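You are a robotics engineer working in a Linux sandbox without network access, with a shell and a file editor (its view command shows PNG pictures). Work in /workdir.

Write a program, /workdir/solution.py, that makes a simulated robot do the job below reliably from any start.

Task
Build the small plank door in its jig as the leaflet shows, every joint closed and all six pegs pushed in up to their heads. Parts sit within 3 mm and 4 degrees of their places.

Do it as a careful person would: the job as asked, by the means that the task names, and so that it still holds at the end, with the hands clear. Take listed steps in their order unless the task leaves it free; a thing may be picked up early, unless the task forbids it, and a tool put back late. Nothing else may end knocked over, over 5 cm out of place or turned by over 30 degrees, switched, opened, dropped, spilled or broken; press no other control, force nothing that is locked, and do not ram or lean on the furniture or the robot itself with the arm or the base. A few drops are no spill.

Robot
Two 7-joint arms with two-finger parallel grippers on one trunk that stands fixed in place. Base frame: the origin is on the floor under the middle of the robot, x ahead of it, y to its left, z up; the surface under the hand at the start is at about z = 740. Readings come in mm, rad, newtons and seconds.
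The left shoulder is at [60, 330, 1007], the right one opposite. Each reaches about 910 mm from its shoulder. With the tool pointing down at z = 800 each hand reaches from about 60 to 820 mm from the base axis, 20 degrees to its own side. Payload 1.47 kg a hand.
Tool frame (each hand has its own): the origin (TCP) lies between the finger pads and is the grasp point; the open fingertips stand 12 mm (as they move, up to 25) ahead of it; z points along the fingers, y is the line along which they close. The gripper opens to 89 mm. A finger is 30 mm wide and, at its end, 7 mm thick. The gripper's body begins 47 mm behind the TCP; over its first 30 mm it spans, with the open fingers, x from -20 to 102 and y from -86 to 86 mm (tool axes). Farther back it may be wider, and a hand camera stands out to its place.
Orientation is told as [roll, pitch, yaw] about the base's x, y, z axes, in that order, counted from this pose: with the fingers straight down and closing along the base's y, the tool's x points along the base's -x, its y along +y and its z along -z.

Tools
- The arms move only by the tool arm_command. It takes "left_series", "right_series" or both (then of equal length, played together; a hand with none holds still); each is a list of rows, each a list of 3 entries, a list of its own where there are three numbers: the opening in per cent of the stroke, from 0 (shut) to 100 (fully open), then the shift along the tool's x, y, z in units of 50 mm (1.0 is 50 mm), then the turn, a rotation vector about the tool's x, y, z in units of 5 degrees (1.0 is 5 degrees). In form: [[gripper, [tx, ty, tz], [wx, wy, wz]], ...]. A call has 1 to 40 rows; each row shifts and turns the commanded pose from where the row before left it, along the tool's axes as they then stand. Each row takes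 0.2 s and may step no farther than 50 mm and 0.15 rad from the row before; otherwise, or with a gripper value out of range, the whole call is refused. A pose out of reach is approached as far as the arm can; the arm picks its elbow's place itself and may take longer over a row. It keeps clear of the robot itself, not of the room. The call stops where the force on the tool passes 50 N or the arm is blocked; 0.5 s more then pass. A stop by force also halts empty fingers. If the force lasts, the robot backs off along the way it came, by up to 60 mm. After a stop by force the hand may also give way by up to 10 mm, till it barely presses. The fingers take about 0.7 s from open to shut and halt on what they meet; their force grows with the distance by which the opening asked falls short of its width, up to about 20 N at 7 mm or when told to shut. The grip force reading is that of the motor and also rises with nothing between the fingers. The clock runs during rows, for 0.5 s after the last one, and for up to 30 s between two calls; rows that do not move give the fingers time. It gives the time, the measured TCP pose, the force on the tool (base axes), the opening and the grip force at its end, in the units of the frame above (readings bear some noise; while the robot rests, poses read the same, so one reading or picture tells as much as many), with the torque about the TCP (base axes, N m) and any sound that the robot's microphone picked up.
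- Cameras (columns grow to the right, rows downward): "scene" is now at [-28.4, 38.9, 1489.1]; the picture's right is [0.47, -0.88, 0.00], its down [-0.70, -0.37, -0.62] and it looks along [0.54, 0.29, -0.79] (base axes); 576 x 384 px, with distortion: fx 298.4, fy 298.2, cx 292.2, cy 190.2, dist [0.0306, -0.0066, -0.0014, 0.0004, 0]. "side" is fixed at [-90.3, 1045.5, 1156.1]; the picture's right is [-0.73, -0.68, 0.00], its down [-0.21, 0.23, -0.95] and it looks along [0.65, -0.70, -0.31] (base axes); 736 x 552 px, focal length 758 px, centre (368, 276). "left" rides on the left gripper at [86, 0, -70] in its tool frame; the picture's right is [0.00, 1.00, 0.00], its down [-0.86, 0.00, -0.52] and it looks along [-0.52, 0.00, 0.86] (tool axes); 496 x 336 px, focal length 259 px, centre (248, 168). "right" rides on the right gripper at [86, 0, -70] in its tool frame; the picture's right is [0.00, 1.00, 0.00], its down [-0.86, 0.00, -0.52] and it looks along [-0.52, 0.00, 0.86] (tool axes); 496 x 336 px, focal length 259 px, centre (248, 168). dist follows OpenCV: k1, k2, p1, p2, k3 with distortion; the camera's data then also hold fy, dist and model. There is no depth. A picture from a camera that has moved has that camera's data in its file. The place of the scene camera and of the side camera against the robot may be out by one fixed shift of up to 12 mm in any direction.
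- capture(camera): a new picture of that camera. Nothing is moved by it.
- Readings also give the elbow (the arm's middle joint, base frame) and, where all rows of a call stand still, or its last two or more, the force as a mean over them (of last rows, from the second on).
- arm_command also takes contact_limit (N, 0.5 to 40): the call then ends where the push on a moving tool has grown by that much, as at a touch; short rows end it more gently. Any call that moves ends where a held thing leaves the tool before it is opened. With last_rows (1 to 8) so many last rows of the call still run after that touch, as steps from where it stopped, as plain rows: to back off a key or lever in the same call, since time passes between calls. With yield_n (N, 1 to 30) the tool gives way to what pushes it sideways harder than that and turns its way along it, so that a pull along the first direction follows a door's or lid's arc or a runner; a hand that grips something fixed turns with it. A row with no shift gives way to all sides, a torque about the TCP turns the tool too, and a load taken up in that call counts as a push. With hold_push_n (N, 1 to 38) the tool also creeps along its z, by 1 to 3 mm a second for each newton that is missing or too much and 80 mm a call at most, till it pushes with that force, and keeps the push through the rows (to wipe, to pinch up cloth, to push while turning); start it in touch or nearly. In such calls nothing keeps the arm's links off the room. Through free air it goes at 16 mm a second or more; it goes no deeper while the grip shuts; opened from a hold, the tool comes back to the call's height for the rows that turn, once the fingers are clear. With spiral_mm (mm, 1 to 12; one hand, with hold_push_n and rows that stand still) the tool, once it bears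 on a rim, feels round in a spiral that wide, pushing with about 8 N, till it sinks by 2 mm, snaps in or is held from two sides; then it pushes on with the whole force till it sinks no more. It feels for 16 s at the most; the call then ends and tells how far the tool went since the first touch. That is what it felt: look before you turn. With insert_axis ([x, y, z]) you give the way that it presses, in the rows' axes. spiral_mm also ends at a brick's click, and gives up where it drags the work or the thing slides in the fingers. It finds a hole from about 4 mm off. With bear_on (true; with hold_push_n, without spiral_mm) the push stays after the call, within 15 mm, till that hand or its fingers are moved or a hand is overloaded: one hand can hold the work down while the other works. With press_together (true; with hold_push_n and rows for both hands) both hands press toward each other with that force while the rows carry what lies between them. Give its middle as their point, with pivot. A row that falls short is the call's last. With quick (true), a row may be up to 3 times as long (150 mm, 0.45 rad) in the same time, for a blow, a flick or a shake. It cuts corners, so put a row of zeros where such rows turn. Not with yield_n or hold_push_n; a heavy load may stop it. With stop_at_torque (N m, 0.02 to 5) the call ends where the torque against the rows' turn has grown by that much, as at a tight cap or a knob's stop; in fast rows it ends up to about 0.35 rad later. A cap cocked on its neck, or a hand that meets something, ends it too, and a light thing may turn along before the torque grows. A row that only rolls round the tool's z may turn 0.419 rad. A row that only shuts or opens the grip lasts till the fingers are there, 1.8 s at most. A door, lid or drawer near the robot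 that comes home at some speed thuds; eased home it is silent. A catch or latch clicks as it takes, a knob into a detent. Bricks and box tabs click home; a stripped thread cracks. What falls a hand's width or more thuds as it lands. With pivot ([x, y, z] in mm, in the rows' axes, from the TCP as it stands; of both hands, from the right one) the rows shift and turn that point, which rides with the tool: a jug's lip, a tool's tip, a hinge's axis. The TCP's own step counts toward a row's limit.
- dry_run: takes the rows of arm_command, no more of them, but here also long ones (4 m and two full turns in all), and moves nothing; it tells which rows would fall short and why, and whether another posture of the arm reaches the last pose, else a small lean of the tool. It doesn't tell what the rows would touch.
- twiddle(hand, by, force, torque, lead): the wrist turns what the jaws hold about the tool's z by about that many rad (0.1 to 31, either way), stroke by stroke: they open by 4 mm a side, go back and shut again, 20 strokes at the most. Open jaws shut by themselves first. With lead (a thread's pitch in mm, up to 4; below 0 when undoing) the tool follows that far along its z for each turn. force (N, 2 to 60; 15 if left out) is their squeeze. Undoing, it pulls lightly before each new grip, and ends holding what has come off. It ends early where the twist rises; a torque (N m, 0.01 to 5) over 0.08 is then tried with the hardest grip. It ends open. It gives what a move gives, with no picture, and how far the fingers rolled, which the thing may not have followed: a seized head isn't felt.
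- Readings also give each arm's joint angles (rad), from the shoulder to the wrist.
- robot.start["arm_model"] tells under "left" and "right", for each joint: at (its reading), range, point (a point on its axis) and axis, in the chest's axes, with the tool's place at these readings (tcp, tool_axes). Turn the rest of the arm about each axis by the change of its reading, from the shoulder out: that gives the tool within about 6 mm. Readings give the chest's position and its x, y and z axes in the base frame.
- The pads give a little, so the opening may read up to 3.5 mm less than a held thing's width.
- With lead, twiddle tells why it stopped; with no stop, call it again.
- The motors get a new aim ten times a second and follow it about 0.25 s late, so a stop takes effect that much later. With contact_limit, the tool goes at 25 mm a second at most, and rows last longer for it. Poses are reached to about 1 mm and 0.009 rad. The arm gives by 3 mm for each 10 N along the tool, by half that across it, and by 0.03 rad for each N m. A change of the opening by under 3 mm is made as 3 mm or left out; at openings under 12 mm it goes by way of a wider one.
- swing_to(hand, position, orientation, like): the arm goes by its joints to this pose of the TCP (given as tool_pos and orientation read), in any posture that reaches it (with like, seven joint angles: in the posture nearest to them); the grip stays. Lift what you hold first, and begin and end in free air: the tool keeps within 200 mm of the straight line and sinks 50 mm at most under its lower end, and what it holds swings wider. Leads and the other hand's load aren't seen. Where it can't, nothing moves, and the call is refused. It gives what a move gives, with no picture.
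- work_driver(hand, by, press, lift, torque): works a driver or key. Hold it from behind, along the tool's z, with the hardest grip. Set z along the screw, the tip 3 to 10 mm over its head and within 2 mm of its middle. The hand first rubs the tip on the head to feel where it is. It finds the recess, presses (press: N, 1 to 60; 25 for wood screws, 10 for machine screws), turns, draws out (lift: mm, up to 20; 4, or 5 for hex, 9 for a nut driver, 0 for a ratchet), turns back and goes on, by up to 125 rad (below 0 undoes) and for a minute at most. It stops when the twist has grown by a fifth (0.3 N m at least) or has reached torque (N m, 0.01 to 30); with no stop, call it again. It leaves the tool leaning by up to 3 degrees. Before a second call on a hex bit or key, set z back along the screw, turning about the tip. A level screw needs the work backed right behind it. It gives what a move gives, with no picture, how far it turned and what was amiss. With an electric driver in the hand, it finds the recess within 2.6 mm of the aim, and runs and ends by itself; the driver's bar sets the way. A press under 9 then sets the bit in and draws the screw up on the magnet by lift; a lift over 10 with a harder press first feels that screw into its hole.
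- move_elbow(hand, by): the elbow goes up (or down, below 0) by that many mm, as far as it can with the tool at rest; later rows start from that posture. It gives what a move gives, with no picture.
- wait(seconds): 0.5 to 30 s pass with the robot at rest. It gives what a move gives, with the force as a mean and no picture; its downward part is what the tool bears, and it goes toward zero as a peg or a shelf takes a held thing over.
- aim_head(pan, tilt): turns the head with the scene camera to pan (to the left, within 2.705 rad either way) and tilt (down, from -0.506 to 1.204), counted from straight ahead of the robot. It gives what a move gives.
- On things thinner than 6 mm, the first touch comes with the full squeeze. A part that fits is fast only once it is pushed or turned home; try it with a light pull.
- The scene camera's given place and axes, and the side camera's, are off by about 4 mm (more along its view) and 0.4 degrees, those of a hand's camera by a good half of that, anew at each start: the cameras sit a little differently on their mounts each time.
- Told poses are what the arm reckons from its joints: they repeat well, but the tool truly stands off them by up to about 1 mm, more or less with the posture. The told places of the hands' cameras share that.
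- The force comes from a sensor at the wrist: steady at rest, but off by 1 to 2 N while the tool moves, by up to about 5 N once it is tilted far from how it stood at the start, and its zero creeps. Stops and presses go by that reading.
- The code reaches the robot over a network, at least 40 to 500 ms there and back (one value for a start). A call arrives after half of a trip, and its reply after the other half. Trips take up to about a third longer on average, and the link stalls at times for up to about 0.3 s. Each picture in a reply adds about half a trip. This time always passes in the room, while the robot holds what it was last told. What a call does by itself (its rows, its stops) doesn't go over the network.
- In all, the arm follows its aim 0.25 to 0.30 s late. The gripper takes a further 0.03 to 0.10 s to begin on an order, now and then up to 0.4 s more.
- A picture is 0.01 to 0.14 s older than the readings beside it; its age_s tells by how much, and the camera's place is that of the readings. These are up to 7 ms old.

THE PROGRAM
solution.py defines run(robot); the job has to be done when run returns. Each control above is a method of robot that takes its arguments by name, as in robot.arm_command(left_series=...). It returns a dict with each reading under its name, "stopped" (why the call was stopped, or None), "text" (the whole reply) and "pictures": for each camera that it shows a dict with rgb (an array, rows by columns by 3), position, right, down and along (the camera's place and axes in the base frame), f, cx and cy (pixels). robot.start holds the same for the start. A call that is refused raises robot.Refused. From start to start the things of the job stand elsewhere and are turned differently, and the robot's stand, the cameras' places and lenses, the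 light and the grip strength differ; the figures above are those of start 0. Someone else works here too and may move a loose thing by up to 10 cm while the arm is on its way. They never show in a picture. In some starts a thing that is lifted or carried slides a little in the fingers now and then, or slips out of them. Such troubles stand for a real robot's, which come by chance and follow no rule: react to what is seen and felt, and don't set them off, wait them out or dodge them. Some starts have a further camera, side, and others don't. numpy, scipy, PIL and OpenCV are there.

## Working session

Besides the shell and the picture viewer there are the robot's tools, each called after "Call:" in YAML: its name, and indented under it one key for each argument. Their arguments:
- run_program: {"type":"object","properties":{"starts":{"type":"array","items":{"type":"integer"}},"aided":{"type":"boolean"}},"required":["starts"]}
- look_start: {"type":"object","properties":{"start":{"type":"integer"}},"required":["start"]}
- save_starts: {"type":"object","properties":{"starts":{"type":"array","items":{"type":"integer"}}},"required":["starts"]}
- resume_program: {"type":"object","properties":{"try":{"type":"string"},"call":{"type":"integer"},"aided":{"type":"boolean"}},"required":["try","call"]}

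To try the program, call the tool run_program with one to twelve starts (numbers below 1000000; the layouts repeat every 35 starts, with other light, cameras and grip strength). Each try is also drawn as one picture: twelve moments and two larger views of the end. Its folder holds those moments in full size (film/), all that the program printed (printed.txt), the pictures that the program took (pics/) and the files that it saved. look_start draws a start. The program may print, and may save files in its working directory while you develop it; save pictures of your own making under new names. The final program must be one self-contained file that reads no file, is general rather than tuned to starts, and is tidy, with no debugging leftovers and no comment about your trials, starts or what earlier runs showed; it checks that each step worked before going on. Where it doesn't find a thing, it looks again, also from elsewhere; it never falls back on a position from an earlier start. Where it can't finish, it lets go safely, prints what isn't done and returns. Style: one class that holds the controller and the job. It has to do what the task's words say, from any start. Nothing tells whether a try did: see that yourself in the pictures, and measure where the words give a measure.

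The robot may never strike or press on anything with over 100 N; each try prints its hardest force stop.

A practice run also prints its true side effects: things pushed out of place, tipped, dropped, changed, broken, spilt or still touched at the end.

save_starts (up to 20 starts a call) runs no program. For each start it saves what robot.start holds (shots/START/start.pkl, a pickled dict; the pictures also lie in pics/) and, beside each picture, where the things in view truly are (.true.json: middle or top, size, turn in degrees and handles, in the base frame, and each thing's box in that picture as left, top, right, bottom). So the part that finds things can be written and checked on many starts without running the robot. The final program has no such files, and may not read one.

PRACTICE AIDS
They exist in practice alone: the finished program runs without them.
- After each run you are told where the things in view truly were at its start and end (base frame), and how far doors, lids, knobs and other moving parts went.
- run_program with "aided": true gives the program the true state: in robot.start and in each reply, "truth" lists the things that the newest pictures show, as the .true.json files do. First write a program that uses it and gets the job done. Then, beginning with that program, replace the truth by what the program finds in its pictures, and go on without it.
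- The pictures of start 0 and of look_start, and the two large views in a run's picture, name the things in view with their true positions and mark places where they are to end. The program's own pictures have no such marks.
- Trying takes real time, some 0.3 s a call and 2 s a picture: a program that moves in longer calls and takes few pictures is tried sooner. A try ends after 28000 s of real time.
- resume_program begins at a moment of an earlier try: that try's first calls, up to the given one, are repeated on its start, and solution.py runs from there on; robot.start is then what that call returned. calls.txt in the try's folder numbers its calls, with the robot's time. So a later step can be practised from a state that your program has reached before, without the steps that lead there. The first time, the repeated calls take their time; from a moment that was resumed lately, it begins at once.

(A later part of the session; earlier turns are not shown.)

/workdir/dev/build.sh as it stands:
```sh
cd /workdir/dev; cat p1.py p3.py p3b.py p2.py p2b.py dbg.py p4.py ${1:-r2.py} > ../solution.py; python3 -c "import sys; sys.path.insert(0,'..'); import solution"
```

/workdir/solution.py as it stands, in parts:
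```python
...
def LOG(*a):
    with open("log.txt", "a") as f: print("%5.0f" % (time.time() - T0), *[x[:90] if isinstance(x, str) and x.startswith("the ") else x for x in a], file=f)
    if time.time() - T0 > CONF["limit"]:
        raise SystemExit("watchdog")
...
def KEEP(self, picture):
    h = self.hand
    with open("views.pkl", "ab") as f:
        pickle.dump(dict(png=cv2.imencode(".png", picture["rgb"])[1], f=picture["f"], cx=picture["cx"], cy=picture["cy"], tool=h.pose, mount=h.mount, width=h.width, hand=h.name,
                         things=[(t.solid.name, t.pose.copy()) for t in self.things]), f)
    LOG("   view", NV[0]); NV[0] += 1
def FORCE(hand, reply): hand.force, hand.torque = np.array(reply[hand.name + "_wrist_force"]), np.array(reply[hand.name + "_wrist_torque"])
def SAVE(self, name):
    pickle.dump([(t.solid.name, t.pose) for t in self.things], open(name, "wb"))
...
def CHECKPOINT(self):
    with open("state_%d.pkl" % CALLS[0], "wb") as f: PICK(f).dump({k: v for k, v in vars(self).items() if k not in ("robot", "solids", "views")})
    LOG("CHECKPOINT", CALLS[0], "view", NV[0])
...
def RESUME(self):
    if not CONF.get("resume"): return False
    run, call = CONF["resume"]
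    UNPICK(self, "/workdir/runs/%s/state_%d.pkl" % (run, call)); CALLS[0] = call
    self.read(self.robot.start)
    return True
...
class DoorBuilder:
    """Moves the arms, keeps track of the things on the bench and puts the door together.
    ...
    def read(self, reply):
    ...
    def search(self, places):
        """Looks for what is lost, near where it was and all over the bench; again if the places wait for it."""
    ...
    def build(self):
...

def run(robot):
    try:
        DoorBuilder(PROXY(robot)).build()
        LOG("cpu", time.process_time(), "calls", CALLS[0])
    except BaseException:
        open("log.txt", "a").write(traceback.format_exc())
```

```bash
cd /workdir/dev; cat p1.py p3.py p3b.py
```

```text
"""Builds the small plank door in its jig: stile, rails, boards, top stile, pegs.

Lengths are in mm, angles in rad, and poses are 4 x 4 matrices in the base frame. Each thing is
modelled as it stands in the finished door: x through the door, y along the jig, z up.
"""
from bisect import bisect_left
from contextlib import suppress
from functools import lru_cache
from heapq import heappop, heappush
from itertools import combinations, islice, permutations, product
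from types import SimpleNamespace as Record

import cv2
import numpy as np
from scipy.spatial import ConvexHull, cKDTree
from scipy.spatial.transform import Rotation

X, Y, Z = np.eye(3)
norm = np.linalg.norm
FLIPS = [np.diag([x, y, x * y, 1.0]) for x in (1, -1) for y in (1, -1)]     # none, and half turns about x, y, z


# ---------------------------------------------------------------- poses

def shift(*offset):
    pose = np.eye(4)
    pose[:3, 3] = np.ravel(offset)
    return pose


def turn(vector):
    pose = np.eye(4)
    pose[:3, :3] = cv2.Rodrigues(np.asarray(vector, float))[0]
    return pose


def frame(x, y, z, origin):
    pose = np.eye(4)
    pose[:3] = np.column_stack([x, y, z, origin])
    return pose


def inverse(pose):
    return frame(*pose[:3, :3], -pose[:3, 3] @ pose[:3, :3])


def apply(pose, points):
    return np.asarray(points) @ pose[:3, :3].T + pose[:3, 3]


def unit(vector):
    return vector / np.maximum(norm(vector, axis=-1, keepdims=True), 1e-9)


def offset(a, b):
    """Shift and turn that lead from pose a to pose b, in a's axes."""
    step = inverse(a) @ b
    return np.r_[step[:3, 3], Rotation.from_matrix(step[:3, :3]).as_rotvec()]


def nudge(pose, step):
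    return pose @ shift(step[:3]) @ turn(step[3:])


def heading(vector):
    return np.arctan2(vector[1], vector[0])


def upright(pose):
    """The pose rolled about its x axis till its y axis is level."""
    y = unit(np.cross(Z, pose[:3, 0]) + 1e-3 * pose[:3, 1])
    return frame(pose[:3, 0], y, np.cross(pose[:3, 0], y), pose[:3, 3])


def placed(pose, origin):
    return frame(*pose[:3, :3].T, origin)


# ---------------------------------------------------------------- solids

def block(*spans):
    """Corners of a box; each span is (from, to), or a length centred on zero."""
    return np.array(list(product(*[s if np.ndim(s) else (-s / 2, s / 2) for s in spans])), float)


def depth_in(solid, points):
    """How far points, in the solid's axes, lie inside it; below zero outside."""
    x, y, z = ((solid.high - solid.low) / 2 - np.abs(points - (solid.high + solid.low) / 2)).T
    depth = np.minimum(np.minimum(x, y), z)
    near = depth > -15
    depth[near] = -(solid.normals @ points[near].T + solid.levels[:, None]).reshape(*solid.layout, -1).max(1).min(0)
    return depth


def piece_faces(corners):
    equations = ConvexHull(corners).equations
    return equations[np.unique(equations.round(4) + 0.0, axis=0, return_index=True)[1]]


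def piece_edges(corners, faces, spacing):
    """Rows of point, direction and the two face normals along the edges of a convex piece."""
    on_face = np.abs(corners @ faces[:, :3].T + faces[:, 3]) < 1e-4
    for i, j in combinations(range(len(faces)), 2):
        ends = corners[on_face[:, i] & on_face[:, j]]
        if len(ends) >= 2:
            direction = unit(np.cross(faces[i, :3], faces[j, :3]))
            a, b = ends[np.argsort(ends @ direction)[[0, -1]]]
            count = int(round(norm(b - a) ** 0.75 * 2 / spacing))
            for k in range(count):
                yield np.r_[a + (b - a) * (k + 0.5) / count, direction, faces[i, :3], faces[j, :3]]


def piece_skin(corners, faces, spacing):
    """Rows of point and normal spread over the faces of a convex piece."""
    for face in faces:
        u = unit(np.cross(face[:3], np.eye(3)[np.argmin(np.abs(face[:3]))]))
        axes = np.array([u, np.cross(face[:3], u)])
        flat = corners[np.abs(corners @ face[:3] + face[3]) < 1e-4] @ axes.T
        ticks = [np.linspace(a, b, 2 * max(1, round((b - a) / spacing)) + 1)[1::2]
                 for a, b in zip(flat.min(0), flat.max(0))]
        points = np.stack(np.meshgrid(*ticks), -1).reshape(-1, 2) @ axes - face[:3] * face[3]
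        points = points[(points @ faces[:, :3].T + faces[:, 3]).max(1) < 1e-3]
        yield np.c_[points, np.tile(face[:3], (len(points), 1))]


def make_solid(name, pieces, holes=(), spacing=4.0):
    """A union of convex pieces with its visible edges and skin; holes are rims on faces across x."""
    faces = [piece_faces(p) for p in pieces]
    most = max(map(len, faces))
    planes = np.vstack([f[np.arange(most) % len(f)] for f in faces])
    corners = np.vstack(pieces)
    solid = Record(name=name, pieces=pieces, normals=planes[:, :3], levels=planes[:, 3],
                   layout=(len(pieces), most), low=corners.min(0), high=corners.max(0))
    edges = np.array([e for p, f in zip(pieces, faces) for e in piece_edges(p, f, spacing)])
    across = np.cross(edges[:, 3:6], edges[:, 6:9])
    filled = np.mean([depth_in(solid, edges[:, :3] + 0.1 * (np.cos(a) * edges[:, 6:9] + np.sin(a) * across)) > 0
                      for a in (np.arange(24) + 0.5) * np.pi / 12], axis=0)
    edges = np.c_[edges, filled][(np.abs(filled - 0.5) > 0.03) & (filled < 0.9)]
    rims = [np.r_[c + HOLE_RADIUS * (np.cos(a) * Y + np.sin(a) * Z), np.cos(a) * Z - np.sin(a) * Y,
                  np.sign(c[0]) * X, np.sign(c[0]) * X, 0.25]
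            for c in holes for a in np.arange(10) * np.pi / 5]
    solid.edges = np.vstack([edges, *rims])
    skin = np.vstack([s for p, f in zip(pieces, faces) for s in piece_skin(p, f, 1.6 * spacing)])
    solid.skin = skin[depth_in(solid, skin[:, :3] + 0.1 * skin[:, 3:]) < 0]
    solid.inner = (solid.skin[:, :3] - 3 * solid.skin[:, 3:])[::3]
    solid.cloud = np.vstack([corners, edges[:, :3], solid.skin[:, :3]])
    return solid


def hides(solid, eye, points, slack=0.05):
    """Which of the sight lines from the eye to the points, all in the solid's axes, it cuts."""
    rays = points - eye
    rays[np.abs(rays) < 1e-9] = 1e-9
    a, b = (solid.low + slack - eye) / rays, (solid.high - slack - eye) / rays
    cut = np.maximum(np.minimum(a, b).max(1), 0) < np.minimum(np.maximum(a, b).min(1), 1)
    if cut.any():
        rate = (solid.normals @ rays[cut].T + 3e-10).reshape(*solid.layout, -1)
        at = -(solid.normals @ eye + solid.levels + slack).reshape(*solid.layout, 1) / rate
        enter = np.maximum(np.where(rate < 0, at, 0).max(1), 0)
        cut[cut] = (enter < np.minimum(np.where(rate > 0, at, 1).min(1), 1)).any(0)
    return cut


# ---------------------------------------------------------------- the parts

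SIDES = (-1, 1)
HOLE_RADIUS = 4.5
BOARD_SLOTS = [(x, 0, 41) for x in (-60, -20, 20, 60)]
PEG_SLOTS = [(-8, y, 27) for y in (-38, 0, 38)]
ROLLS = [turn(X * angle) for angle in (0, -0.5, 0.5)]
JOINTS = (-165.0, 0.0, 165.0)       # along a stile


HANDLES = {                         # where a part can be held: a box, the axis across which, and how unwelcome
    "stile": [(block(22, 400, 40), 0, 0), (block(22, 400, 40), 2, 0.5)],
    "end rail": [(block(22, 40, 120), 1, 0), (block(22, 40, 120), 0, 0.2), (block(7.8, 25.8, 196), 1, 0.5)],
    "middle rail": [(block(22, 50, 120), 1, 0), (block(22, 50, 120), 0, 0.2), (block(7.8, 35.8, 196), 1, 0.5)],
    "board": [(block(8, 130, 64), 0, 0), (block(6, 130, 66), 2, 0.5)],
    "peg": [(block((-22, -8), 12, 12), 1, 0)],
}


def stile_solid():
    pieces = [block((4.3 * s, 11 * s), 400, 40) for s in SIDES]
    pieces += [block(8.6, (178.3 * s, 200 * s), 40) for s in SIDES]
    pieces += [block(8.6, (18.3 * s, 151.7 * s), (-20, 13)) for s in SIDES]
    return make_solid("stile", pieces, [np.array([11.0 * s, y, -3]) for s in SIDES for y in JOINTS])


def rail_solid(name, width, core):
    pieces = [block((4.6 * s, 11 * s), width, 120) for s in SIDES] + [block(9.2, core, 120)]
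    pieces.append(np.r_[block(7.8, width - 14.2, 192), block(4.5, width - 18, 198)])
    return make_solid(name, pieces, [np.array([3.9 * s, 0, 83.0 * t]) for s in SIDES for t in SIDES])


def jig_solid():
    pieces = [block(84, 444, (0, 14)), block(23, 402, (14, 30))]
    pieces += [np.r_[block((11.5 * s, 28 * s), (63 * t, 113 * t), (14, 49)),
                     block((14.5 * s, 28 * s), (63 * t, 113 * t), (54, 54))] for s in SIDES for t in SIDES]
    pieces += [np.r_[block(32, (200.7 * t, 218 * t), (14, 47)), block(32, (203.7 * t, 218 * t), (52, 52))]
               for t in SIDES]
    return make_solid("jig", pieces)


def make_solids():
    rack = [block(156, 100, (0, 8))] + [block(np.clip((x - 15.2, x + 15.2), -75, 75), 90, (8, 24))
                                        for x in (-80, -40, 0, 40, 80)]
    shank = [(x, radius * np.cos(a), radius * np.sin(a))
             for x, radius in ((-8, 4), (18, 4), (22, 2.6)) for a in np.radians(np.arange(15, 360, 30))]
    solids = [
        stile_solid(), jig_solid(), rail_solid("end rail", 40, (-20, 13)), rail_solid("middle rail", 50, 36),
        make_solid("board", [np.r_[block(8, 129, 63), block(5, 132, 66)]]),
        make_solid("peg", [block((-22, -8), 11.5, 11.5), np.array(shank)], spacing=1.8),
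        make_solid("peg block", [block(32, 116, (6, 42)), block(40, 116, (0, 6))]),
        make_solid("stand", [block(164, 72, (0, 6)), block(148, 56, (6, 46))]),
        make_solid("rack", rack),
        make_solid("full rack", rack + [block(8, 132, 66) + slot for slot in BOARD_SLOTS]),
        make_solid("leaflet", [np.r_[block((0, 190), 420, (0, 0)), block((148, 150), 420, (258, 258))]], spacing=6),
    ]
    for s in solids:
        s.fixed = s.name not in HANDLES
        s.wooden = {"leaflet": 0, "full rack": 0.7, "board": 0.3}.get(s.name, 1)
        s.boxes = s.pieces if s.fixed else [block(*zip(s.low, s.high))]
        s.doubts = {"stile": FLIPS[:2], "end rail": FLIPS[:2], "peg": ROLLS}.get(s.name, FLIPS[:1])
        s.core = s.inner
        if s.name == "peg":
            s.inner = (s.skin[:, :3] - 1.5 * s.skin[:, 3:])[::2]
            s.core = s.inner[s.inner[:, 0] < -11]
        if "rail" in s.name:
            s.boxes = [block(22, 2 * s.high[1], 120)]
        if s.name == "leaflet":
            s.boxes = [block((0, 190), 420, (0, 1))]
        s.grips = [grip for handle in HANDLES.get(s.name, ()) for grip in make_grips(s, *handle)]
    return {solid.name: solid for solid in solids}


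def make_grips(solid, box, axis, price):
    """Holds on a box across one axis: for each way to turn the tool, its poses in the solid's axes and their faults."""
    low, high = box.min(0), box.max(0)
    width, across = (high - low)[axis], np.roll(np.eye(3), -axis, axis=0)
    ticks = [np.linspace(a - 10, b + 10, 15) if b - a < 70 else np.linspace(a, b, 13) for a, b in zip(low, high)]
    ticks[axis] = [(low + high)[axis] / 2]
    tips = np.array(list(product(*ticks)))
    pad = np.array(list(product(np.arange(-14, 15, 2), [0], np.arange(-29, 0, 2))))
    weight = 7e-6 * sum(ConvexHull(piece).volume for piece in solid.pieces)
    for side, angle in product(SIDES, np.radians(np.arange(0, 360, 10))):
        ahead = np.cos(angle) * across[1] + np.sin(angle) * across[2]
        tool = frame(np.cross(side * across[0], ahead), side * across[0], ahead, np.zeros(3))
        spots = tips[:, None] + apply(tool, pad)
        touching = ((spots >= low) & (spots <= high)).all(2)
        count = touching.sum(1)
        middle = touching @ pad / np.maximum(count, 1)[:, None]
        radius = np.sqrt(np.abs(touching @ np.square(pad).sum(1) / np.maximum(count, 1) - np.square(middle).sum(1)) + 1)
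        fault = price + 60 / np.maximum(count, 1) + weight * norm(tips + apply(tool, middle), axis=1) / (13 * radius)
        fault += np.maximum(depth_in(solid, tips + apply(tool, MOUNT[:3, 3] - fingertip(width) * Z)) + 40, 0) / 15
        order = [i for i in np.argsort(fault) if count[i] >= 18 and fault[i] < 5]
        yield Record(tool=tool, width=width, origins=tips[order] - fingertip(width) * ahead, faults=fault[order])


# ---------------------------------------------------------------- the hand

OPEN = 88.8
LENS = 0.544                        # the camera's lean toward the fingers
MOUNT = frame(Y, [-np.cos(LENS), 0, -np.sin(LENS)], [-np.sin(LENS), 0, np.cos(LENS)], [86, 0, -70])


def fingertip(width):
    """How far the fingertips stand ahead of the TCP at this opening."""
    return np.interp(width, (0, 22, 40, 50, 62, 75, 89), (24.2, 25, 24, 22.8, 20.5, 17, 12))


@lru_cache(256)
def hand_boxes(width):
    """The gripper, its camera and the wrist as boxes (low and high corner) in tool axes."""
    tip, half = fingertip(width), width / 2
    finger = [((-15, half, tip - 18), (15, half + 7, tip)),
              ((-15, half, tip - 48), (15, half + 13, tip - 18)),
              ((-15, half - 4, tip - 58), (15, half + 28, tip - 45)),
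              ((-12, half - 10, tip - 100), (12, min(half + 52, 87), tip - 55))]
    body = [((-26, -52, -90), (26, 52, -47)), ((-35, -50, -150), (35, 50, -90)),
            ((-57, -18, -119), (-30, 18, -83)), ((-46, -52, -290), (46, 52, -150)),
            ((72, -22, -102), (106, 22, -64)), ((30, -10, -128), (80, 10, -92))]
    return np.sort(np.r_[finger, np.multiply(finger, (1, -1, 1)), body], axis=1)


def hand_extent(pose, width, direction):
    """How far the hand reaches in a direction of the base frame."""
    return (hand_boxes(width) * (direction @ pose[:3, :3])).max(1).sum(1).max() + direction @ pose[:3, 3]


def touching(pose, width, direction, spot):
    """The pose shifted so that the fingertips, coming in that direction, just touch the spot."""
    corners = apply(pose, block(30, width + 14, (0, fingertip(width))))
    ahead = corners @ direction
    return shift(spot - corners[ahead > ahead.max() - 1].mean(0)) @ pose


def hand_room(pose, width, cloud, most=8):
    """How far the hand keeps off the points, up to the most that matters."""
    low, high = hand_boxes(width).transpose(1, 2, 0)[..., None]
    x, y, z = local = pose[:3, :3].T @ cloud.T - (pose[:3, 3] @ pose[:3, :3])[:, None]
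    near = (np.abs(x) < 15 + most) & (z < 25 + most) | (np.abs(x - 25) < 82 + most) & (z < most - 47)
    local = local[:, None, near & (np.abs(y) < 87 + most)]
    return np.maximum(low - local, local - high).max(0).min(initial=most)


# ---------------------------------------------------------------- the arm

def arm_frames(arm, angles):
    """Tool poses, joint points and joint axes for rows of joint angles."""
    rotation, origin = np.tile(np.eye(3), (len(angles), 1, 1)), np.zeros((len(angles), 3))
    points, axes = [], []
    for point, axis, cross, angle in zip(arm.points, arm.axes, arm.crosses, (angles - arm.at).T[..., None, None]):
        points.append(rotation @ point + origin)
        axes.append(rotation @ axis)
        rotation = rotation @ (np.eye(3) + np.sin(angle) * cross + (1 - np.cos(angle)) * (cross @ cross))
        origin = points[-1] - rotation @ point
    poses = np.tile(np.eye(4), (len(angles), 1, 1))
    poses[:, :3, :3], poses[:, :3, 3] = rotation, origin
    return poses @ arm.tool, np.stack(points, 1), np.stack(axes, 1)


def arm_follow(arm, angles, goal, rounds):
    """Least joint motion toward a tool pose: the angles, what is still missing, and the Jacobians."""
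    for left in range(rounds, -1, -1):
        poses, points, axes = arm_frames(arm, angles)
        spin = Rotation.from_matrix(goal[..., :3, :3] @ poses[:, :3, :3].transpose(0, 2, 1)).as_rotvec()
        error = np.c_[(goal[..., :3, 3] - poses[:, :3, 3]) / 400, spin]
        jacobian = np.concatenate([np.cross(axes, poses[:, None, :3, 3] - points) / 400, axes], 2)
        if left:
            square = jacobian.transpose(0, 2, 1) @ jacobian + 4e-4 * np.eye(6)
            step = (jacobian @ np.linalg.solve(square, error[..., None]))[..., 0]
            angles = angles + step / np.maximum(1, np.abs(step).max(1, keepdims=True) / 0.5)
    return Record(angles=angles, miss=400 * norm(error, axis=1), jacobian=jacobian, points=points)


def make_arm(start, hand):
    model, chest = start["arm_model"][hand], frame(*start["chest axes"], start["chest position"])
    axes = unit(np.array(model["axis"]) @ chest[:3, :3].T)
    return Record(at=np.array(model["at"]), limits=np.array(model["range"]).T, axes=axes,
                  crosses=[np.cross(np.eye(3), a) for a in axes], points=apply(chest, model["point"]),
                  tool=chest @ frame(*model["tool_axes"], model["tcp"]))



DOWN = FLIPS[2]


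def tool_pose(origin, angles):
    """The tool pointing down, turned by the last of the angles and then leaning by the first two."""
    return shift(origin) @ turn(angles * (X + Y)) @ turn(angles * Z) @ DOWN


def lean(a, b):
    """The shortest turn from direction a to direction b."""
    axis = np.cross(a, b)
    return unit(axis) * np.arctan2(norm(axis), a @ b)


def tool_angles(pose):
    tilt = lean(-Z, pose[:3, 2])
    return tilt + Z * heading(-(turn(-tilt) @ pose)[:3, 0])


def wrap(angle):
    return (angle + np.pi) % (2 * np.pi) - np.pi


def between(a, b, long_way=False, step=36):
    """Poses from a to b that are one row of a command apart."""
    first, change = tool_angles(a), tool_angles(b) - tool_angles(a)
    change[2] = wrap(change[2]) - long_way * np.copysign(2 * np.pi, wrap(change[2]))
    way = b[:3, 3] - a[:3, 3]
    count = 1 + int(max(norm(way) / step, norm(change) / 0.12))
    return [tool_pose(a[:3, 3] + way * k / count, first + change * k / count) for k in range(1, count + 1)]


def make_rows(poses, opening):
    """The rows of a command that lead along the poses."""
    steps = [offset(a, b) for a, b in zip(poses, poses[1:])]
    return [[min(100 * opening / OPEN, 100), list(s[:3] / 50), list(np.degrees(s[3:]) / 5)] for s in steps]


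def stretch(arm, pose):
    """The least distance from shoulder to wrist with which the tool can have this pose."""
    x, y, z = ((arm.points[0] - pose[..., None, :3, 3]) @ pose[..., :3, :3])[..., 0, :].T
    return np.hypot(np.hypot(x, y) - 76, z + 247)
```

```bash
cd /workdir/dev; cat p2.py p2b.py; echo '{"limit":2900,"text":1}' > conf.json; sh build.sh; wc -l ../solution.py
```

```text
# ---------------------------------------------------------------- pictures

MAP_SCALE = 25000
FREE, WOOD, RED = range(3)          # the layers of a view's tones; only pegs are red


def make_view(picture, tool, mount, width):
    """A hand camera's picture as maps of slopes, edge directions, the part free of the fingers, and tones."""
    rgb = cv2.GaussianBlur(picture["rgb"].astype(np.float32), (0, 0), 0.6)
    grey = rgb.mean(2)
    view = Record(pose=mount, tool=tool, focal=picture["f"], rgb=picture["rgb"],
                  centre=np.float32([picture["cx"], picture["cy"]]) - 0.5, size=grey.shape[::-1])
    free = np.ones(grey.shape, np.float32)
    for (low, high), side in product(hand_boxes(width)[:4], SIDES):
        corners = block(*zip(np.maximum(low - 2, (-99, width / 2 - 1.5, -60)), high + 2)) * (1, side, 1)
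        cv2.fillConvexPoly(free, cv2.convexHull(project(view, corners)[0].astype(np.int32)), 0)
    warmth = cv2.GaussianBlur(np.log((rgb[..., 0] + 8) / (rgb[..., 2] + 8)), (0, 0), 0.8)
    lit = (grey > 0.7 * np.median(grey)) & (rgb.max(2) < 250) & (free > 0)
    cast = float(np.percentile(warmth[lit], 20)) if lit.any() else 0.0
    tint = cv2.GaussianBlur(rgb[..., 0] - float(np.exp(cast)) * rgb[..., 2], (0, 0), 0.5)
    level = cv2.GaussianBlur(grey, (0, 0), 3) + 20
    slopes = cv2.merge([cv2.Sobel(c, cv2.CV_32F, dx, 1 - dx, scale=1 / 8) for dx in (1, 0) for c in (grey, tint)])
    dx, dy = slopes[..., :2], slopes[..., 2:]
    weight = free / (np.square(slopes).sum(2) + (0.035 * level) ** 2)
    grain = [(dx * dx - dy * dy).sum(2) * weight, 2 * (dx * dy).sum(2) * weight, free]
    wood = np.maximum((warmth - cast - 0.08) / 0.1 + 3 * np.maximum(grey / level - 1, 0), 0.8 * (rgb[..., 0] > 240))
    red = cv2.GaussianBlur(np.log(rgb + 10) @ np.float32((1, -1.4, 0.4)), (0, 0), 1.2)
    tones = [free * np.clip(tone, 0, 1) for tone in (1, wood, (red - np.median(red) - 0.06) / 0.04)]
    view.slopes, view.level, view.grain, view.tones = (
        (m * MAP_SCALE).astype(np.int16) for m in (slopes / 255, level / 255, np.dstack(grain), np.dstack(tones)))
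    view.pose = tool @ mount
    return view


def project(view, points):
    """Pixels of points, and whether they lie in the picture."""
    pose = view.pose.astype(points.dtype)
    local = (points - pose[:3, 3]) @ pose[:3, :3]
    pixels = local[..., :2] * (view.focal / np.maximum(local[..., 2:], 1)) + view.centre
    return pixels, (local[..., 2] > 12) & (np.abs(pixels[..., 0] - view.size[0] / 2) < view.size[0] / 2 - 4) & (
        np.abs(pixels[..., 1] - view.size[1] / 2) < view.size[1] / 2 - 4)


def sample(image, pixels):
    flat = pixels.reshape(-1, 2).astype(np.float32)
    grid = np.zeros((len(flat) // 512 + 1, 512, 2), np.float32)
    grid.reshape(-1, 2)[:len(flat)] = flat
    values = cv2.remap(image, grid, None, cv2.INTER_LINEAR).reshape(-1, *image.shape[2:])
    return values[:len(flat)].reshape(pixels.shape[:-1] + image.shape[2:]) / np.float32(MAP_SCALE)


def in_sight(view, points, things, own=None):
    pixels, seen = project(view, points)
    seen &= sample(view.tones, pixels)[:, FREE] > 0.5
    for thing in [*things, *([own] if own and all(t is not own for t in things) else [])]:
        if seen.any():
            back = inverse(thing.pose)
            seen[seen] = ~hides(thing.solid, apply(back, view.pose[:3, 3]), apply(back, points[seen]),
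                                0.05 if thing is own else 0.5)
    return seen


def visible_edges(view, thing, things):
    """The thing's outline and sharp creases as far as the view shows them."""
    edges = thing.solid.edges
    sight = unit(apply(inverse(thing.pose), view.pose[:3, 3]) - edges[:, :3])
    a, b = (edges[:, 6:9] * sight).sum(1), (edges[:, 9:12] * sight).sum(1)
    hollow = edges[:, 12] > 0.65
    keep = hollow | ((np.maximum(a, b) > 0.12) & ((edges[:, 12] < 0.35) | (a * b < 0)))
    edges = edges[keep & (np.abs((edges[:, 3:6] * sight).sum(1)) < 0.95)]
    return edges[in_sight(view, apply(thing.pose, edges[:, :3]), things, thing)]


def match_edges(view, pose, edges, reach):
    """For each model edge point: how far the picture's edge lies beside it, and how that moves with the pose."""
    relative = inverse(view.pose) @ pose
    local, along = apply(relative, edges[:, :3]), edges[:, 3:6] @ relative[:3, :3].T
    depth = np.maximum(local[:, 2:], 1)
    ray = local[:, :2] / depth
    tangent = unit(along[:, :2] - ray * along[:, 2:])
    normal = tangent[:, ::-1] * (1, -1)
    pixels = ray * view.focal + view.centre
    steps = np.arange(-np.ceil(reach) - 1, np.ceil(reach) + 2)
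    stride = np.maximum(0.6 * view.focal / depth, 1)        # close to the lens, pixels are finer than the model
    slopes = sample(view.slopes, pixels[:, None] + steps[:, None] * (stride * normal)[:, None])
    across, lengthwise = (norm(slopes[..., :2] * d[:, None, :1] + slopes[..., 2:] * d[:, None, 1:], axis=2)
                          for d in (normal, tangent))
    before, here, after = across[:, :-2], across[:, 1:-1], across[:, 2:]
    contrast = here / (sample(view.level, pixels)[:, None] + 0.004)
    peak = (here >= before) & (here > after) & (here > 1.8 * lengthwise[:, 1:-1]) & (contrast > 0.012)
    gap = steps[1:-1] + np.clip(0.5 * (after - before) / np.maximum(2 * here - before - after, 1e-8), -0.5, 0.5)
    strength = peak * contrast / (contrast + 0.03)
    best = np.arange(len(edges)), (strength * np.exp(-(gap / reach) ** 2)).argmax(1)
    pull = np.c_[normal, -(normal * ray).sum(1)] * view.focal / (depth * stride)
    own_pull = pull @ relative[:3, :3]
    return Record(gap=gap[best], strength=strength[best],
                  by_thing=np.c_[own_pull, np.cross(edges[:, :3], own_pull)],
                  by_camera=-np.c_[pull, np.cross(local, pull)])


def match_weights(match, reach):
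    return 0.5 * match.strength / (1 + (match.gap / (0.35 * reach)) ** 2) ** 2


def refine(thing, views, things, spread, reaches, expected=None):
    """Moves the thing's pose onto its edges in the views; spread is the doubt along and about its axes."""
    first, stiffness = thing.pose if expected is None else expected, 1 / np.square(np.maximum(spread, 1e-5))
    for stage, reach in enumerate(reaches):
        if stage % 2 == 0:
            seen = [(v, e) for v in views for e in [visible_edges(v, thing, things)] if len(e) > 3]
        for _ in range(2):
            matrix, vector = np.diag(stiffness), stiffness * offset(thing.pose, first)
            for view, edges in seen:
                match = match_edges(view, thing.pose, edges, reach)
                weighted = match.by_thing.T * match_weights(match, reach)
                matrix += weighted @ match.by_thing
                vector += weighted @ match.gap
            thing.pose = nudge(thing.pose, np.linalg.solve(matrix, vector))
    return thing


def calibrate(mount, views, things, movable=True):
    """Fits the camera's seat on the hand to things seen from many sides, and their poses too if they are movable."""
    stiffness = np.outer([1] + [1 if movable else 1e9] * len(things), (0.02, 0.02, 0.02, 100, 100, 100)).ravel()
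    seen = [(v, i, e) for v in views for i, t in enumerate(things) for e in [visible_edges(v, t, things)] if len(e) > 3]
    for reach in np.r_[np.geomspace(24, 3, 20), np.geomspace(16, 1.5, 20)]:
        matrix, vector = np.diag(stiffness), np.zeros(len(stiffness))
        for view, i, edges in seen:
            match = match_edges(view, things[i].pose, edges, reach)
            jacobian, index = np.c_[match.by_camera, match.by_thing], np.r_[0:6, 6 * i + 6:6 * i + 12]
            weighted = jacobian.T * match_weights(match, reach)
            matrix[np.ix_(index, index)] += weighted @ jacobian
            vector[index] += weighted @ match.gap
        steps = np.linalg.solve(matrix, vector).reshape(-1, 6)
        mount = nudge(mount, steps[0])
        for thing, step in zip(things, steps[1:]):
            thing.pose = nudge(thing.pose, step)
        for view in views:
            view.pose = view.tool @ mount
    return mount


# ---------------------------------------------------------------- finding things

def picture_lines(view):
    """Straight edges in a picture, as pairs of pixels."""
    if not hasattr(view, "lines"):
        red, blue = (view.rgb[..., c].astype(np.float32) for c in (0, 2))
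        detector, lines = cv2.createLineSegmentDetector(), []
        for layer in (1.8 * red - 0.9 * blue, blue):
            found = detector.detect(np.clip(layer * 135 / max(np.median(layer), 30), 0, 255).astype(np.uint8))[0]
            lines += [] if found is None else list(found.reshape(-1, 2, 2))
        view.lines = distinct_lines(np.array(lines, float).reshape(-1, 2, 2), 22, 3)[0]
    return view.lines


def distinct_lines(lines, shortest, tolerance):
    """Drops short lines and repeats of earlier ones; gives the rest and how often each came."""
    lines = lines[norm(lines[:, 1] - lines[:, 0], axis=1) > shortest]
    flat = lines.reshape(-1, 2 * lines.shape[2])
    tree = cKDTree(np.r_[flat, lines[:, ::-1].reshape(flat.shape)])
    counts, taken = np.zeros(len(lines), int), np.zeros(len(lines), bool)
    for i, near in enumerate(tree.query_ball_point(flat, tolerance * 1.4)):
        if not taken[i]:
            counts[i] = len(near)
            taken[np.array(near) % len(lines)] = True
    return lines[counts > 0], counts[counts > 0]


def space_lines(views, lowest, highest):
    """Lifts each picture's lines to the heights at which the other views show an edge as well."""
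    share, levels, result = np.linspace(0.06, 0.94, 7), 100, []
    first, last = (g.ravel() for g in np.meshgrid(*[np.arange(levels)] * 2))
    slanted = np.rint(first[:, None] + (last - first)[:, None] * share).astype(int) + levels * np.arange(len(share))
    for view in views:
        eye, lines = view.pose[:3, 3], picture_lines(view)
        rays = np.concatenate([(lines - view.centre) / view.focal, np.ones((len(lines), 2, 1))], 2) @ view.pose[:3, :3].T
        rays /= np.maximum(-rays[..., 2:], 1e-3)
        rays = rays[(norm(rays, axis=2).max(1) < 2) & in_sight(view, eye + rays.mean(1) * (eye[2] - lowest), [])]
        drops = 1 / np.linspace(1 / (eye[2] - lowest), 1 / max(eye[2] - highest, 0.45 * (eye[2] - lowest)), levels)
        along = rays[:, 1] - rays[:, 0]
        spots = ((rays[:, :1] + along[:, None] * share[:, None])[:, :, None] * drops[:, None]).astype(np.float32)
        votes, voters = np.zeros(spots.shape[:-1], np.float32), np.zeros(spots.shape[:-1], np.float32)
        for other in sorted(views, key=lambda v: norm(v.pose[:3, 3] - eye))[1:9]:
            pixels, inside = project(other, eye + spots)
            normal = unit(pixels[:, -1:] - pixels[:, :1])[..., ::-1].astype(np.float32) * np.float32((1, -1))
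            grain = sample(other.grain, pixels)
            double = normal[..., 0] ** 2 - normal[..., 1] ** 2, 2 * normal[..., 0] * normal[..., 1]
            votes += inside * np.maximum(grain[..., 0] * double[0] + grain[..., 1] * double[1], 0)
            voters += inside * grain[..., 2]
        support = (votes / (voters + 1.5)).reshape(len(rays), len(share) * levels)
        totals = sum(support[:, column] for column in slanted.T) / len(share)
        for ray, total in zip(rays, totals):
            best = total.argmax()
            if total[best] > 0.2:
                result.append((total[best], eye + ray * drops[[first[best], last[best]], None]))
    result.sort(key=lambda r: -r[0])
    return distinct_lines(np.array([r[1] for r in result]).reshape(-1, 2, 3), 20, 3)[0]


def tone_share(views, points, tone=WOOD):
    """Share of the views that show this tone where the points would be."""
    total = np.zeros(points.shape, np.float32)
    for view in views:
        pixels, inside = project(view, points)
        total += inside[..., None] * sample(view.tones, pixels)
    return (total[..., tone] + 0.35) / (total[..., FREE] + 0.5)


def guesses(solid, lines, table):
    """Poses that lay a long edge of the solid on one of the lines and leave it near the table."""
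    lines = np.r_[lines, lines[:, ::-1]]
    lengths, along = norm(lines[:, 1] - lines[:, 0], axis=1), unit(lines[:, 1] - lines[:, 0])
    side = unit(np.cross(Z, along))
    bases = np.tile(np.eye(4), (len(lines), 1, 1))
    bases[:, :3] = np.stack([along, side, np.cross(along, side), lines[:, 0]], 2)
    rolls = np.array([turn(X * a) for a in np.radians(np.arange(0, 360, 90 if solid.fixed else 10))])
    poses = [np.empty((0, 4, 4))]
    for box, (x, y), flip in product(solid.boxes, permutations(np.eye(3), 2), FLIPS if solid.fixed else FLIPS[:1]):
        spin = frame(x, y, np.cross(x, y), np.zeros(3)) @ flip
        corners = apply(spin, box)
        length = np.ptp(corners[:, 0])
        if length > 0.45 * np.ptp(box, axis=0).max() or length > 80:
            fitting = bases[(lengths < length + 8) & (lengths > 0.3 * length)]
            poses.append((fitting[:, None] @ (rolls @ shift(-corners.min(0)) @ spin)).reshape(-1, 4, 4))
    poses = np.concatenate(poses)
    lowest = (poses[:, 2, :3] @ np.vstack(solid.pieces).T).min(1) + poses[:, 2, 3] - table
    if not solid.fixed:
        return poses[(lowest > -7) & (lowest < 90)]
    poses = poses[(poses[:, 2, 2] > 0.995) & (np.abs(poses[:, 2, 3] - table) < 7)]
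    return np.array([shift(*p[:2, 3], table) @ turn(Z * heading(p[:, 0])) for p in poses]).reshape(-1, 4, 4)


def rough_scores(solid, poses, views):
    """For many poses: how well the solid's main edges follow edges in the views."""
    edges = solid.edges[solid.edges[:, 12] < 0.4]
    edges = edges[np.linspace(0, len(edges) - 1, 70).astype(int)].astype(np.float32)
    spins, origins = poses[:, :3, :3].transpose(0, 2, 1).astype(np.float32), poses[:, None, :3, 3].astype(np.float32)
    points, along = edges[:, :3] @ spins + origins, edges[:, 3:6] @ spins
    votes, voters = np.zeros(len(poses)), np.zeros(len(poses))
    for view in views:
        near = np.flatnonzero(project(view, origins[:, 0])[1])
        sight = (view.pose[:3, 3] - origins[near]) @ poses[near, :3, :3] - edges[:, :3]
        facing = np.maximum((sight * edges[:, 6:9]).sum(2), (sight * edges[:, 9:12]).sum(2)) > 0
        pixels, inside = project(view, points[near])
        tangent = unit(project(view, points[near] + along[near])[0] - pixels)
        grain = sample(view.grain, pixels) * (facing & inside)[..., None]
        votes[near] += np.maximum(grain[..., 0] * (tangent[..., 1] ** 2 - tangent[..., 0] ** 2)
                                  - 2 * grain[..., 1] * tangent[..., 0] * tangent[..., 1], 0).sum(1)
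        voters[near] += grain[..., 2].sum(1)
    return votes / (voters + 40)


def support(thing, views, things):
    """How well the views bear out that the thing is where its pose says, from 0 to 1."""
    hits, count, tones, peg = 0, 0, np.zeros(3), thing.solid.name == "peg"
    inner = apply(thing.pose, thing.solid.inner)
    for view in views:
        edges = visible_edges(view, thing, things)
        if len(edges) > 3:
            match = match_edges(view, thing.pose, edges, 1.5)
            hits += (np.minimum(2 * match.strength, 1) * np.exp(-(match.gap / 1.2) ** 2)).sum()
            count += len(edges)
            pixels, inside = project(view, inner)
            tones += sample(view.tones, pixels[in_sight(view, inner, things) if peg else inside]).sum(0)
    share = (tones[RED if peg else WOOD] + 1) / (tones[FREE] * thing.solid.wooden + 1)
    return (hits + 0.35 * peg * (count - hits)) / (count + 10) * min(1.1 * share, 1) ** min(len(views) - 1 + 2 * peg, 3)


def depth_among(things, points):
    """How far points lie inside any of the things; below zero outside."""
    depths = [depth_in(t.solid, apply(inverse(t.pose), points.reshape(-1, 3))) for t in things]
    return np.max([np.full(points.size // 3, -1e3), *depths], axis=0).reshape(points.shape[:-1])


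def overlap(thing, things):
    """The share of the thing that would reach into the others."""
    return (depth_among([t for t in things if t is not thing], apply(thing.pose, thing.solid.core)) > 0).mean()


def spread_of(solid):
    return np.array((6, 6, 0.3, 0.001, 0.001, 0.05) if solid.fixed else (6, 6, 6, 0.1, 0.1, 0.1))


def best_fit(solid, poses, views, things, spread, reaches=(4, 2.5, 1.5), expected=None):
    """Refines each of the poses; gives the support and pose of the best."""
    fits = [refine(Record(solid=solid, pose=pose), views, things, spread, reaches, expected) for pose in poses]
    rated = [(support(fit, views, things) * (overlap(fit, things) < 0.04), fit.pose) for fit in fits]
    return max(rated, key=lambda r: r[0], default=(0, None))


def find(solid, lines, views, things, table):
    """The support and pose of the best place for one more thing of this kind among the known ones."""
    spots = lines[:, :1] + (lines[:, 1:] - lines[:, :1]) * np.linspace(0.1, 0.9, 5)[:, None]
    fresh = (tone_share(views, spots).mean(1) >= 0.3 * solid.wooden) & (depth_among(things, spots).min(1) < -1)
    poses = guesses(solid, lines[fresh], table)
    for count, least in ((8, 0.7), (48, 0.85)):
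        probes = solid.inner[np.linspace(0, len(solid.inner) - 1, count).astype(int)]
        probes = probes @ poses[:, :3, :3].transpose(0, 2, 1) + poses[:, None, :3, 3]
        keep = tone_share(views, probes.astype(np.float32)).mean(1) >= least * solid.wooden
        poses = poses[keep][(depth_among(things, probes[keep]) > 0).sum(1) < 3]
    scores, starts = rough_scores(solid, poses, views), []
    corners = block(*zip(solid.low, solid.high)) @ poses[:, :3, :3].transpose(0, 2, 1) + poses[:, None, :3, 3]
    marks = np.sort(corners @ turn((0.3, 0.3, 0.3))[:3, :3], axis=1).reshape(-1, 24)
    while len(starts) < 12 and (scores > 0).any():
        starts.append(poses[scores.argmax()])
        scores[np.abs(marks - marks[scores.argmax()]).max(1) < 8] = 0
    score, pose = best_fit(solid, starts, views, things, spread_of(solid))
    return best_fit(solid, [pose @ f for f in solid.doubts], views, things, spread_of(solid)) if score else (0, None)


def find_peg(solid, views, things, table):
    """The support and pose of the best place for one more peg, found by its red tone."""
    spots = [np.empty((0, 3))]
    for view in views:
        _, _, stats, centres = cv2.connectedComponentsWithStats((view.tones[..., RED] > MAP_SCALE / 2).astype(np.uint8))
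        centres = centres[1:][stats[1:, cv2.CC_STAT_AREA] > 25]
        rays = np.c_[(centres - view.centre) / view.focal, np.ones(len(centres))] @ view.pose[:3, :3].T
        drops = view.pose[2, 3] - table - np.arange(4, 250, 3)
        spots += [view.pose[:3, 3] + np.outer(drops, ray / -ray[2]) for ray in rays if ray[2] < -0.3]
    spots = np.vstack(spots)
    for names, least in ((("peg", "leaflet"), 10), ({t.solid.name for t in things}, 1)):
        spots = spots[depth_among([t for t in things if t.solid.name in names], spots) < -least]
    scores, starts = tone_share(views, spots, RED) - 0.55 + 1e-4 * (table - spots[:, 2]), []
    scores[sum(project(view, spots)[1] * 1 for view in views) < 3] = 0
    turns = [turn(Z * a) @ turn(Y * b) for a, b in product(np.arange(12) * np.pi / 6, (0, 0.6, -0.6))]
    while len(starts) < 100 and (scores > 0).any():
        spot = spots[scores.argmax()]
        starts += [shift(spot) @ spin @ shift(3, 0, 0) for spin in (*turns, turn(-Y * np.pi / 2))]
        scores[norm(spots - spot, axis=1) < 30] = 0
    return best_fit(solid, starts, views, things, np.array((6, 6, 6, 0.2, 0.2, 0.4)), (7, 4, 2.5, 1.5))


def groove_contrast(rail, views, things):
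    """How much plainer the views show a dark groove where the end rail's pose has it than on its other side."""
    others, contrasts = [t for t in things if t is not rail], []
    for side in SIDES:
        points = apply(rail.pose, block(np.linspace(-8, 8, 9), [20.3 * side], np.linspace(-50, 50, 21)))
        total, count = 0.07, 1
        for view in views:
            seen = in_sight(view, points, others).reshape(9, -1).all(0)
            facing = unit(view.pose[:3, 3] - points.mean(0)) @ rail.pose[:3, 1] * side
            if facing > 0.25 and seen.any():
                red = sample(view.rgb, project(view, points)[0])[:, 0] * MAP_SCALE
                shade = np.log(red + 10).reshape(9, -1)[:, seen].mean(1)
                valley = max(min(shade[:k + 1].max(), shade[k:].max()) - shade[k] for k in range(1, 8))
                total, count = total + valley * facing * seen.sum(), count + facing * seen.sum()
        contrasts.append(total / count)
    LOG("  groove", np.array(contrasts))
    return contrasts[1] - contrasts[0]

1738 ../solution.py
```

```bash
cd /workdir/dev; cat t8.py offb.py sm.py lg.sh ed.py
```

```text
from offb import *
def LOG(*a): pass
T=[time.time()]
def dt(): d=time.time()-T[0]; T[0]=time.time(); return d
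def carry(p):
    short=p.place.kind and p.part.solid.name in('peg','board','stile')
    print(('%s%.2f/%d(%.0fs)'%(p.part.solid.name[0],p.ease,p.short,dt())) if short else '\n  '+('' if p.place.kind else 'ASIDE '+B.hand.name+' ')+' '.join(DESC(p).split())+' (%.0fs)'%dt(),end=' ',flush=True)
    p.part.pose=p.place.pose@p.flip; p.part.tries+=1; p.place.f=p.flip
def drag(part,p):
    print('\n  DRAG',B.hand.name,part.solid.name,[s[:2,3].round() for s in p.stops[1:]],np.degrees(tool_angles(p.stops[0])).round(),np.degrees(tool_angles(p.stops[-1])).round(),'(%.0fs)'%dt(),end=' ',flush=True); part.pose=p.end; part.tries+=1
def secure(part,place): part.place,place.part,place.flip=place,part,place.f
def switch(h): B.hand=h
B.carry,B.drag,B.secure,B.switch_to=carry,drag,secure,switch; B.examine=B.search=lambda x:None; B.hands[1].mount=MOUNT.copy()
def play(last=None):
    for n in range(24):
        B.hand=B.hands[0]
        if not (places:=B.open_places()) or places[0].kind==last: break
        try: B.advance(places)
        except RuntimeError as e: print('\n  FAIL',e,'(%.0fs)'%dt(),[t.pose[:3,3] for t in B.candidates(places)]); break
if __name__=='__main__':
  for s in sys.argv[1:]:
    setup(sorted(glob.glob(f'../runs/*_start{s.rstrip("r")}/things.pkl'))[-1]); print('\n==',s,B.jig.pose[:2,3].round(),end=' ')
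    play('board' if s[-1]=='r' else None)
from off import *
for f in ('dbg','p4'): exec(compile(open(f'/workdir/dev/{f}.py').read(),f'/workdir/dev/{f}.py','exec'))
def LOG(*a): print(*a)
import off; off.LOG=LOG
B=DoorBuilder(Record(start=pickle.load(open('/workdir/shots/3/start.pkl','rb'))))
def setup(f):
    B.things=things_of(pickle.load(open(f,'rb')),B.solids); B.hand=B.hands[0]
    for t in B.things:
        t.tries=0
        if t.solid.fixed and t.pose[0,0]<0: t.pose=t.pose@FLIPS[3]
    B.unpack()
def desc(p): return 'None' if p is None else DESC(p)
import sys,re,glob
for d in sys.argv[1:]:
  for f in sorted(glob.glob(f'/workdir/runs/{d}/log.txt'),key=lambda f:int(re.search(r'start(\d+)',f)[1])):
    out=[]; v=0; last=None
    for l in open(f):
        w=l.replace('[',' ').replace(']',' ').split()
        if len(w)<2: continue
        k=w[1]; s=None
        if k=='view': v=w[2]
        elif k=='PLAN': s='|'+(w[2][0].upper() if w[2]!='none' else 'none')
        elif k=='probe': s='+' if 'True' in l else '-'
        elif k=='inspect': s='(%.1f,%.1f)'%(float(w[-2]),float(w[-1])) if float(w[-2])>2.5 or float(w[-1])>1.5 else '.'
        elif k=='pressed': s='p%.1f'%float(w[2])
        elif k=='SETBACK': s=' <%s v%s %s> '%(w[0],v,' '.join(w[3:])[:34]) if w[2:]!=last else '<>'; last=w[2:]
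        elif k=='REFUSED': s='r'
        elif k=='DRY': s='d'
        elif k=='SHORT': s='!short%s '%w[0]
        elif k=='PUSH': s='|push'
        elif k=='groove' and w[2]=='flipped': s='g'
        elif k=='missing' and w[2]!='mount': s='missing '
        elif k=='cpu': s=' END %ss cpu %.0f calls %s'%(w[0],float(w[2]),w[4])
        elif 'Error' in w[0] or 'Exit' in w[0]: s=' '+l.strip()
        if s: out.append(s)
    print(re.search(r'start(\d+)',f)[1]+':',re.sub(r'(\|none)+','|none',''.join(out))[:900])
# lg.sh run from to [extra grep -v]
awk -v a=$2 -v b=$3 '$1>=a && $1<=b' /workdir/runs/$1/log.txt | grep -v "${4:-   move\|   swing\|   text\|unseen}" | sed 's/  */ /g; s/\[ /[/g; s/ \]/]/g; s/contact_limit//' | cut -c1-200
def sub(f,*pairs):
    s=open(f).read()
    for a,b in zip(pairs[::2],pairs[1::2]):
        assert s.count(a)==1,(f,s.count(a),a); s=s.replace(a,b)
    open(f,'w').write(s)
def cut(f,a,b,new):
    s=open(f).read(); i=s.index(a); j=s.index(b,i+1) if b else len(s)
    open(f,'w').write(s[:i]+new+s[j:])
```

```bash
cd /workdir/dev; cat > final.py <<'EOF'
import re
src=''.join(open(f'/workdir/dev/{f}.py').read() for f in ('p1','p3','p3b','p2','p2b','p4'))
lines=[l for l in src.split('\n') if not re.search(r'\b(LOG|KEEP|SAVE|FORCE|CHECKPOINT|RESUME)\(',l)]
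src='\n'.join(lines).rstrip()+'\n\n\ndef run(robot):\n    DoorBuilder(robot).build()\n'
src=re.sub(r'\n{4,}','\n\n\n',src)
compile(src,'solution.py','exec')
import sys
open(sys.argv[1] if len(sys.argv)>1 else '/workdir/solution.py','w').write(src)
print(len(src.split('\n')),'lines; longest',max(map(len,src.split('\n'))))
EOF
python3 final.py /tmp/fin.py; sh build.sh
```

```text
1658 lines; longest 127
```

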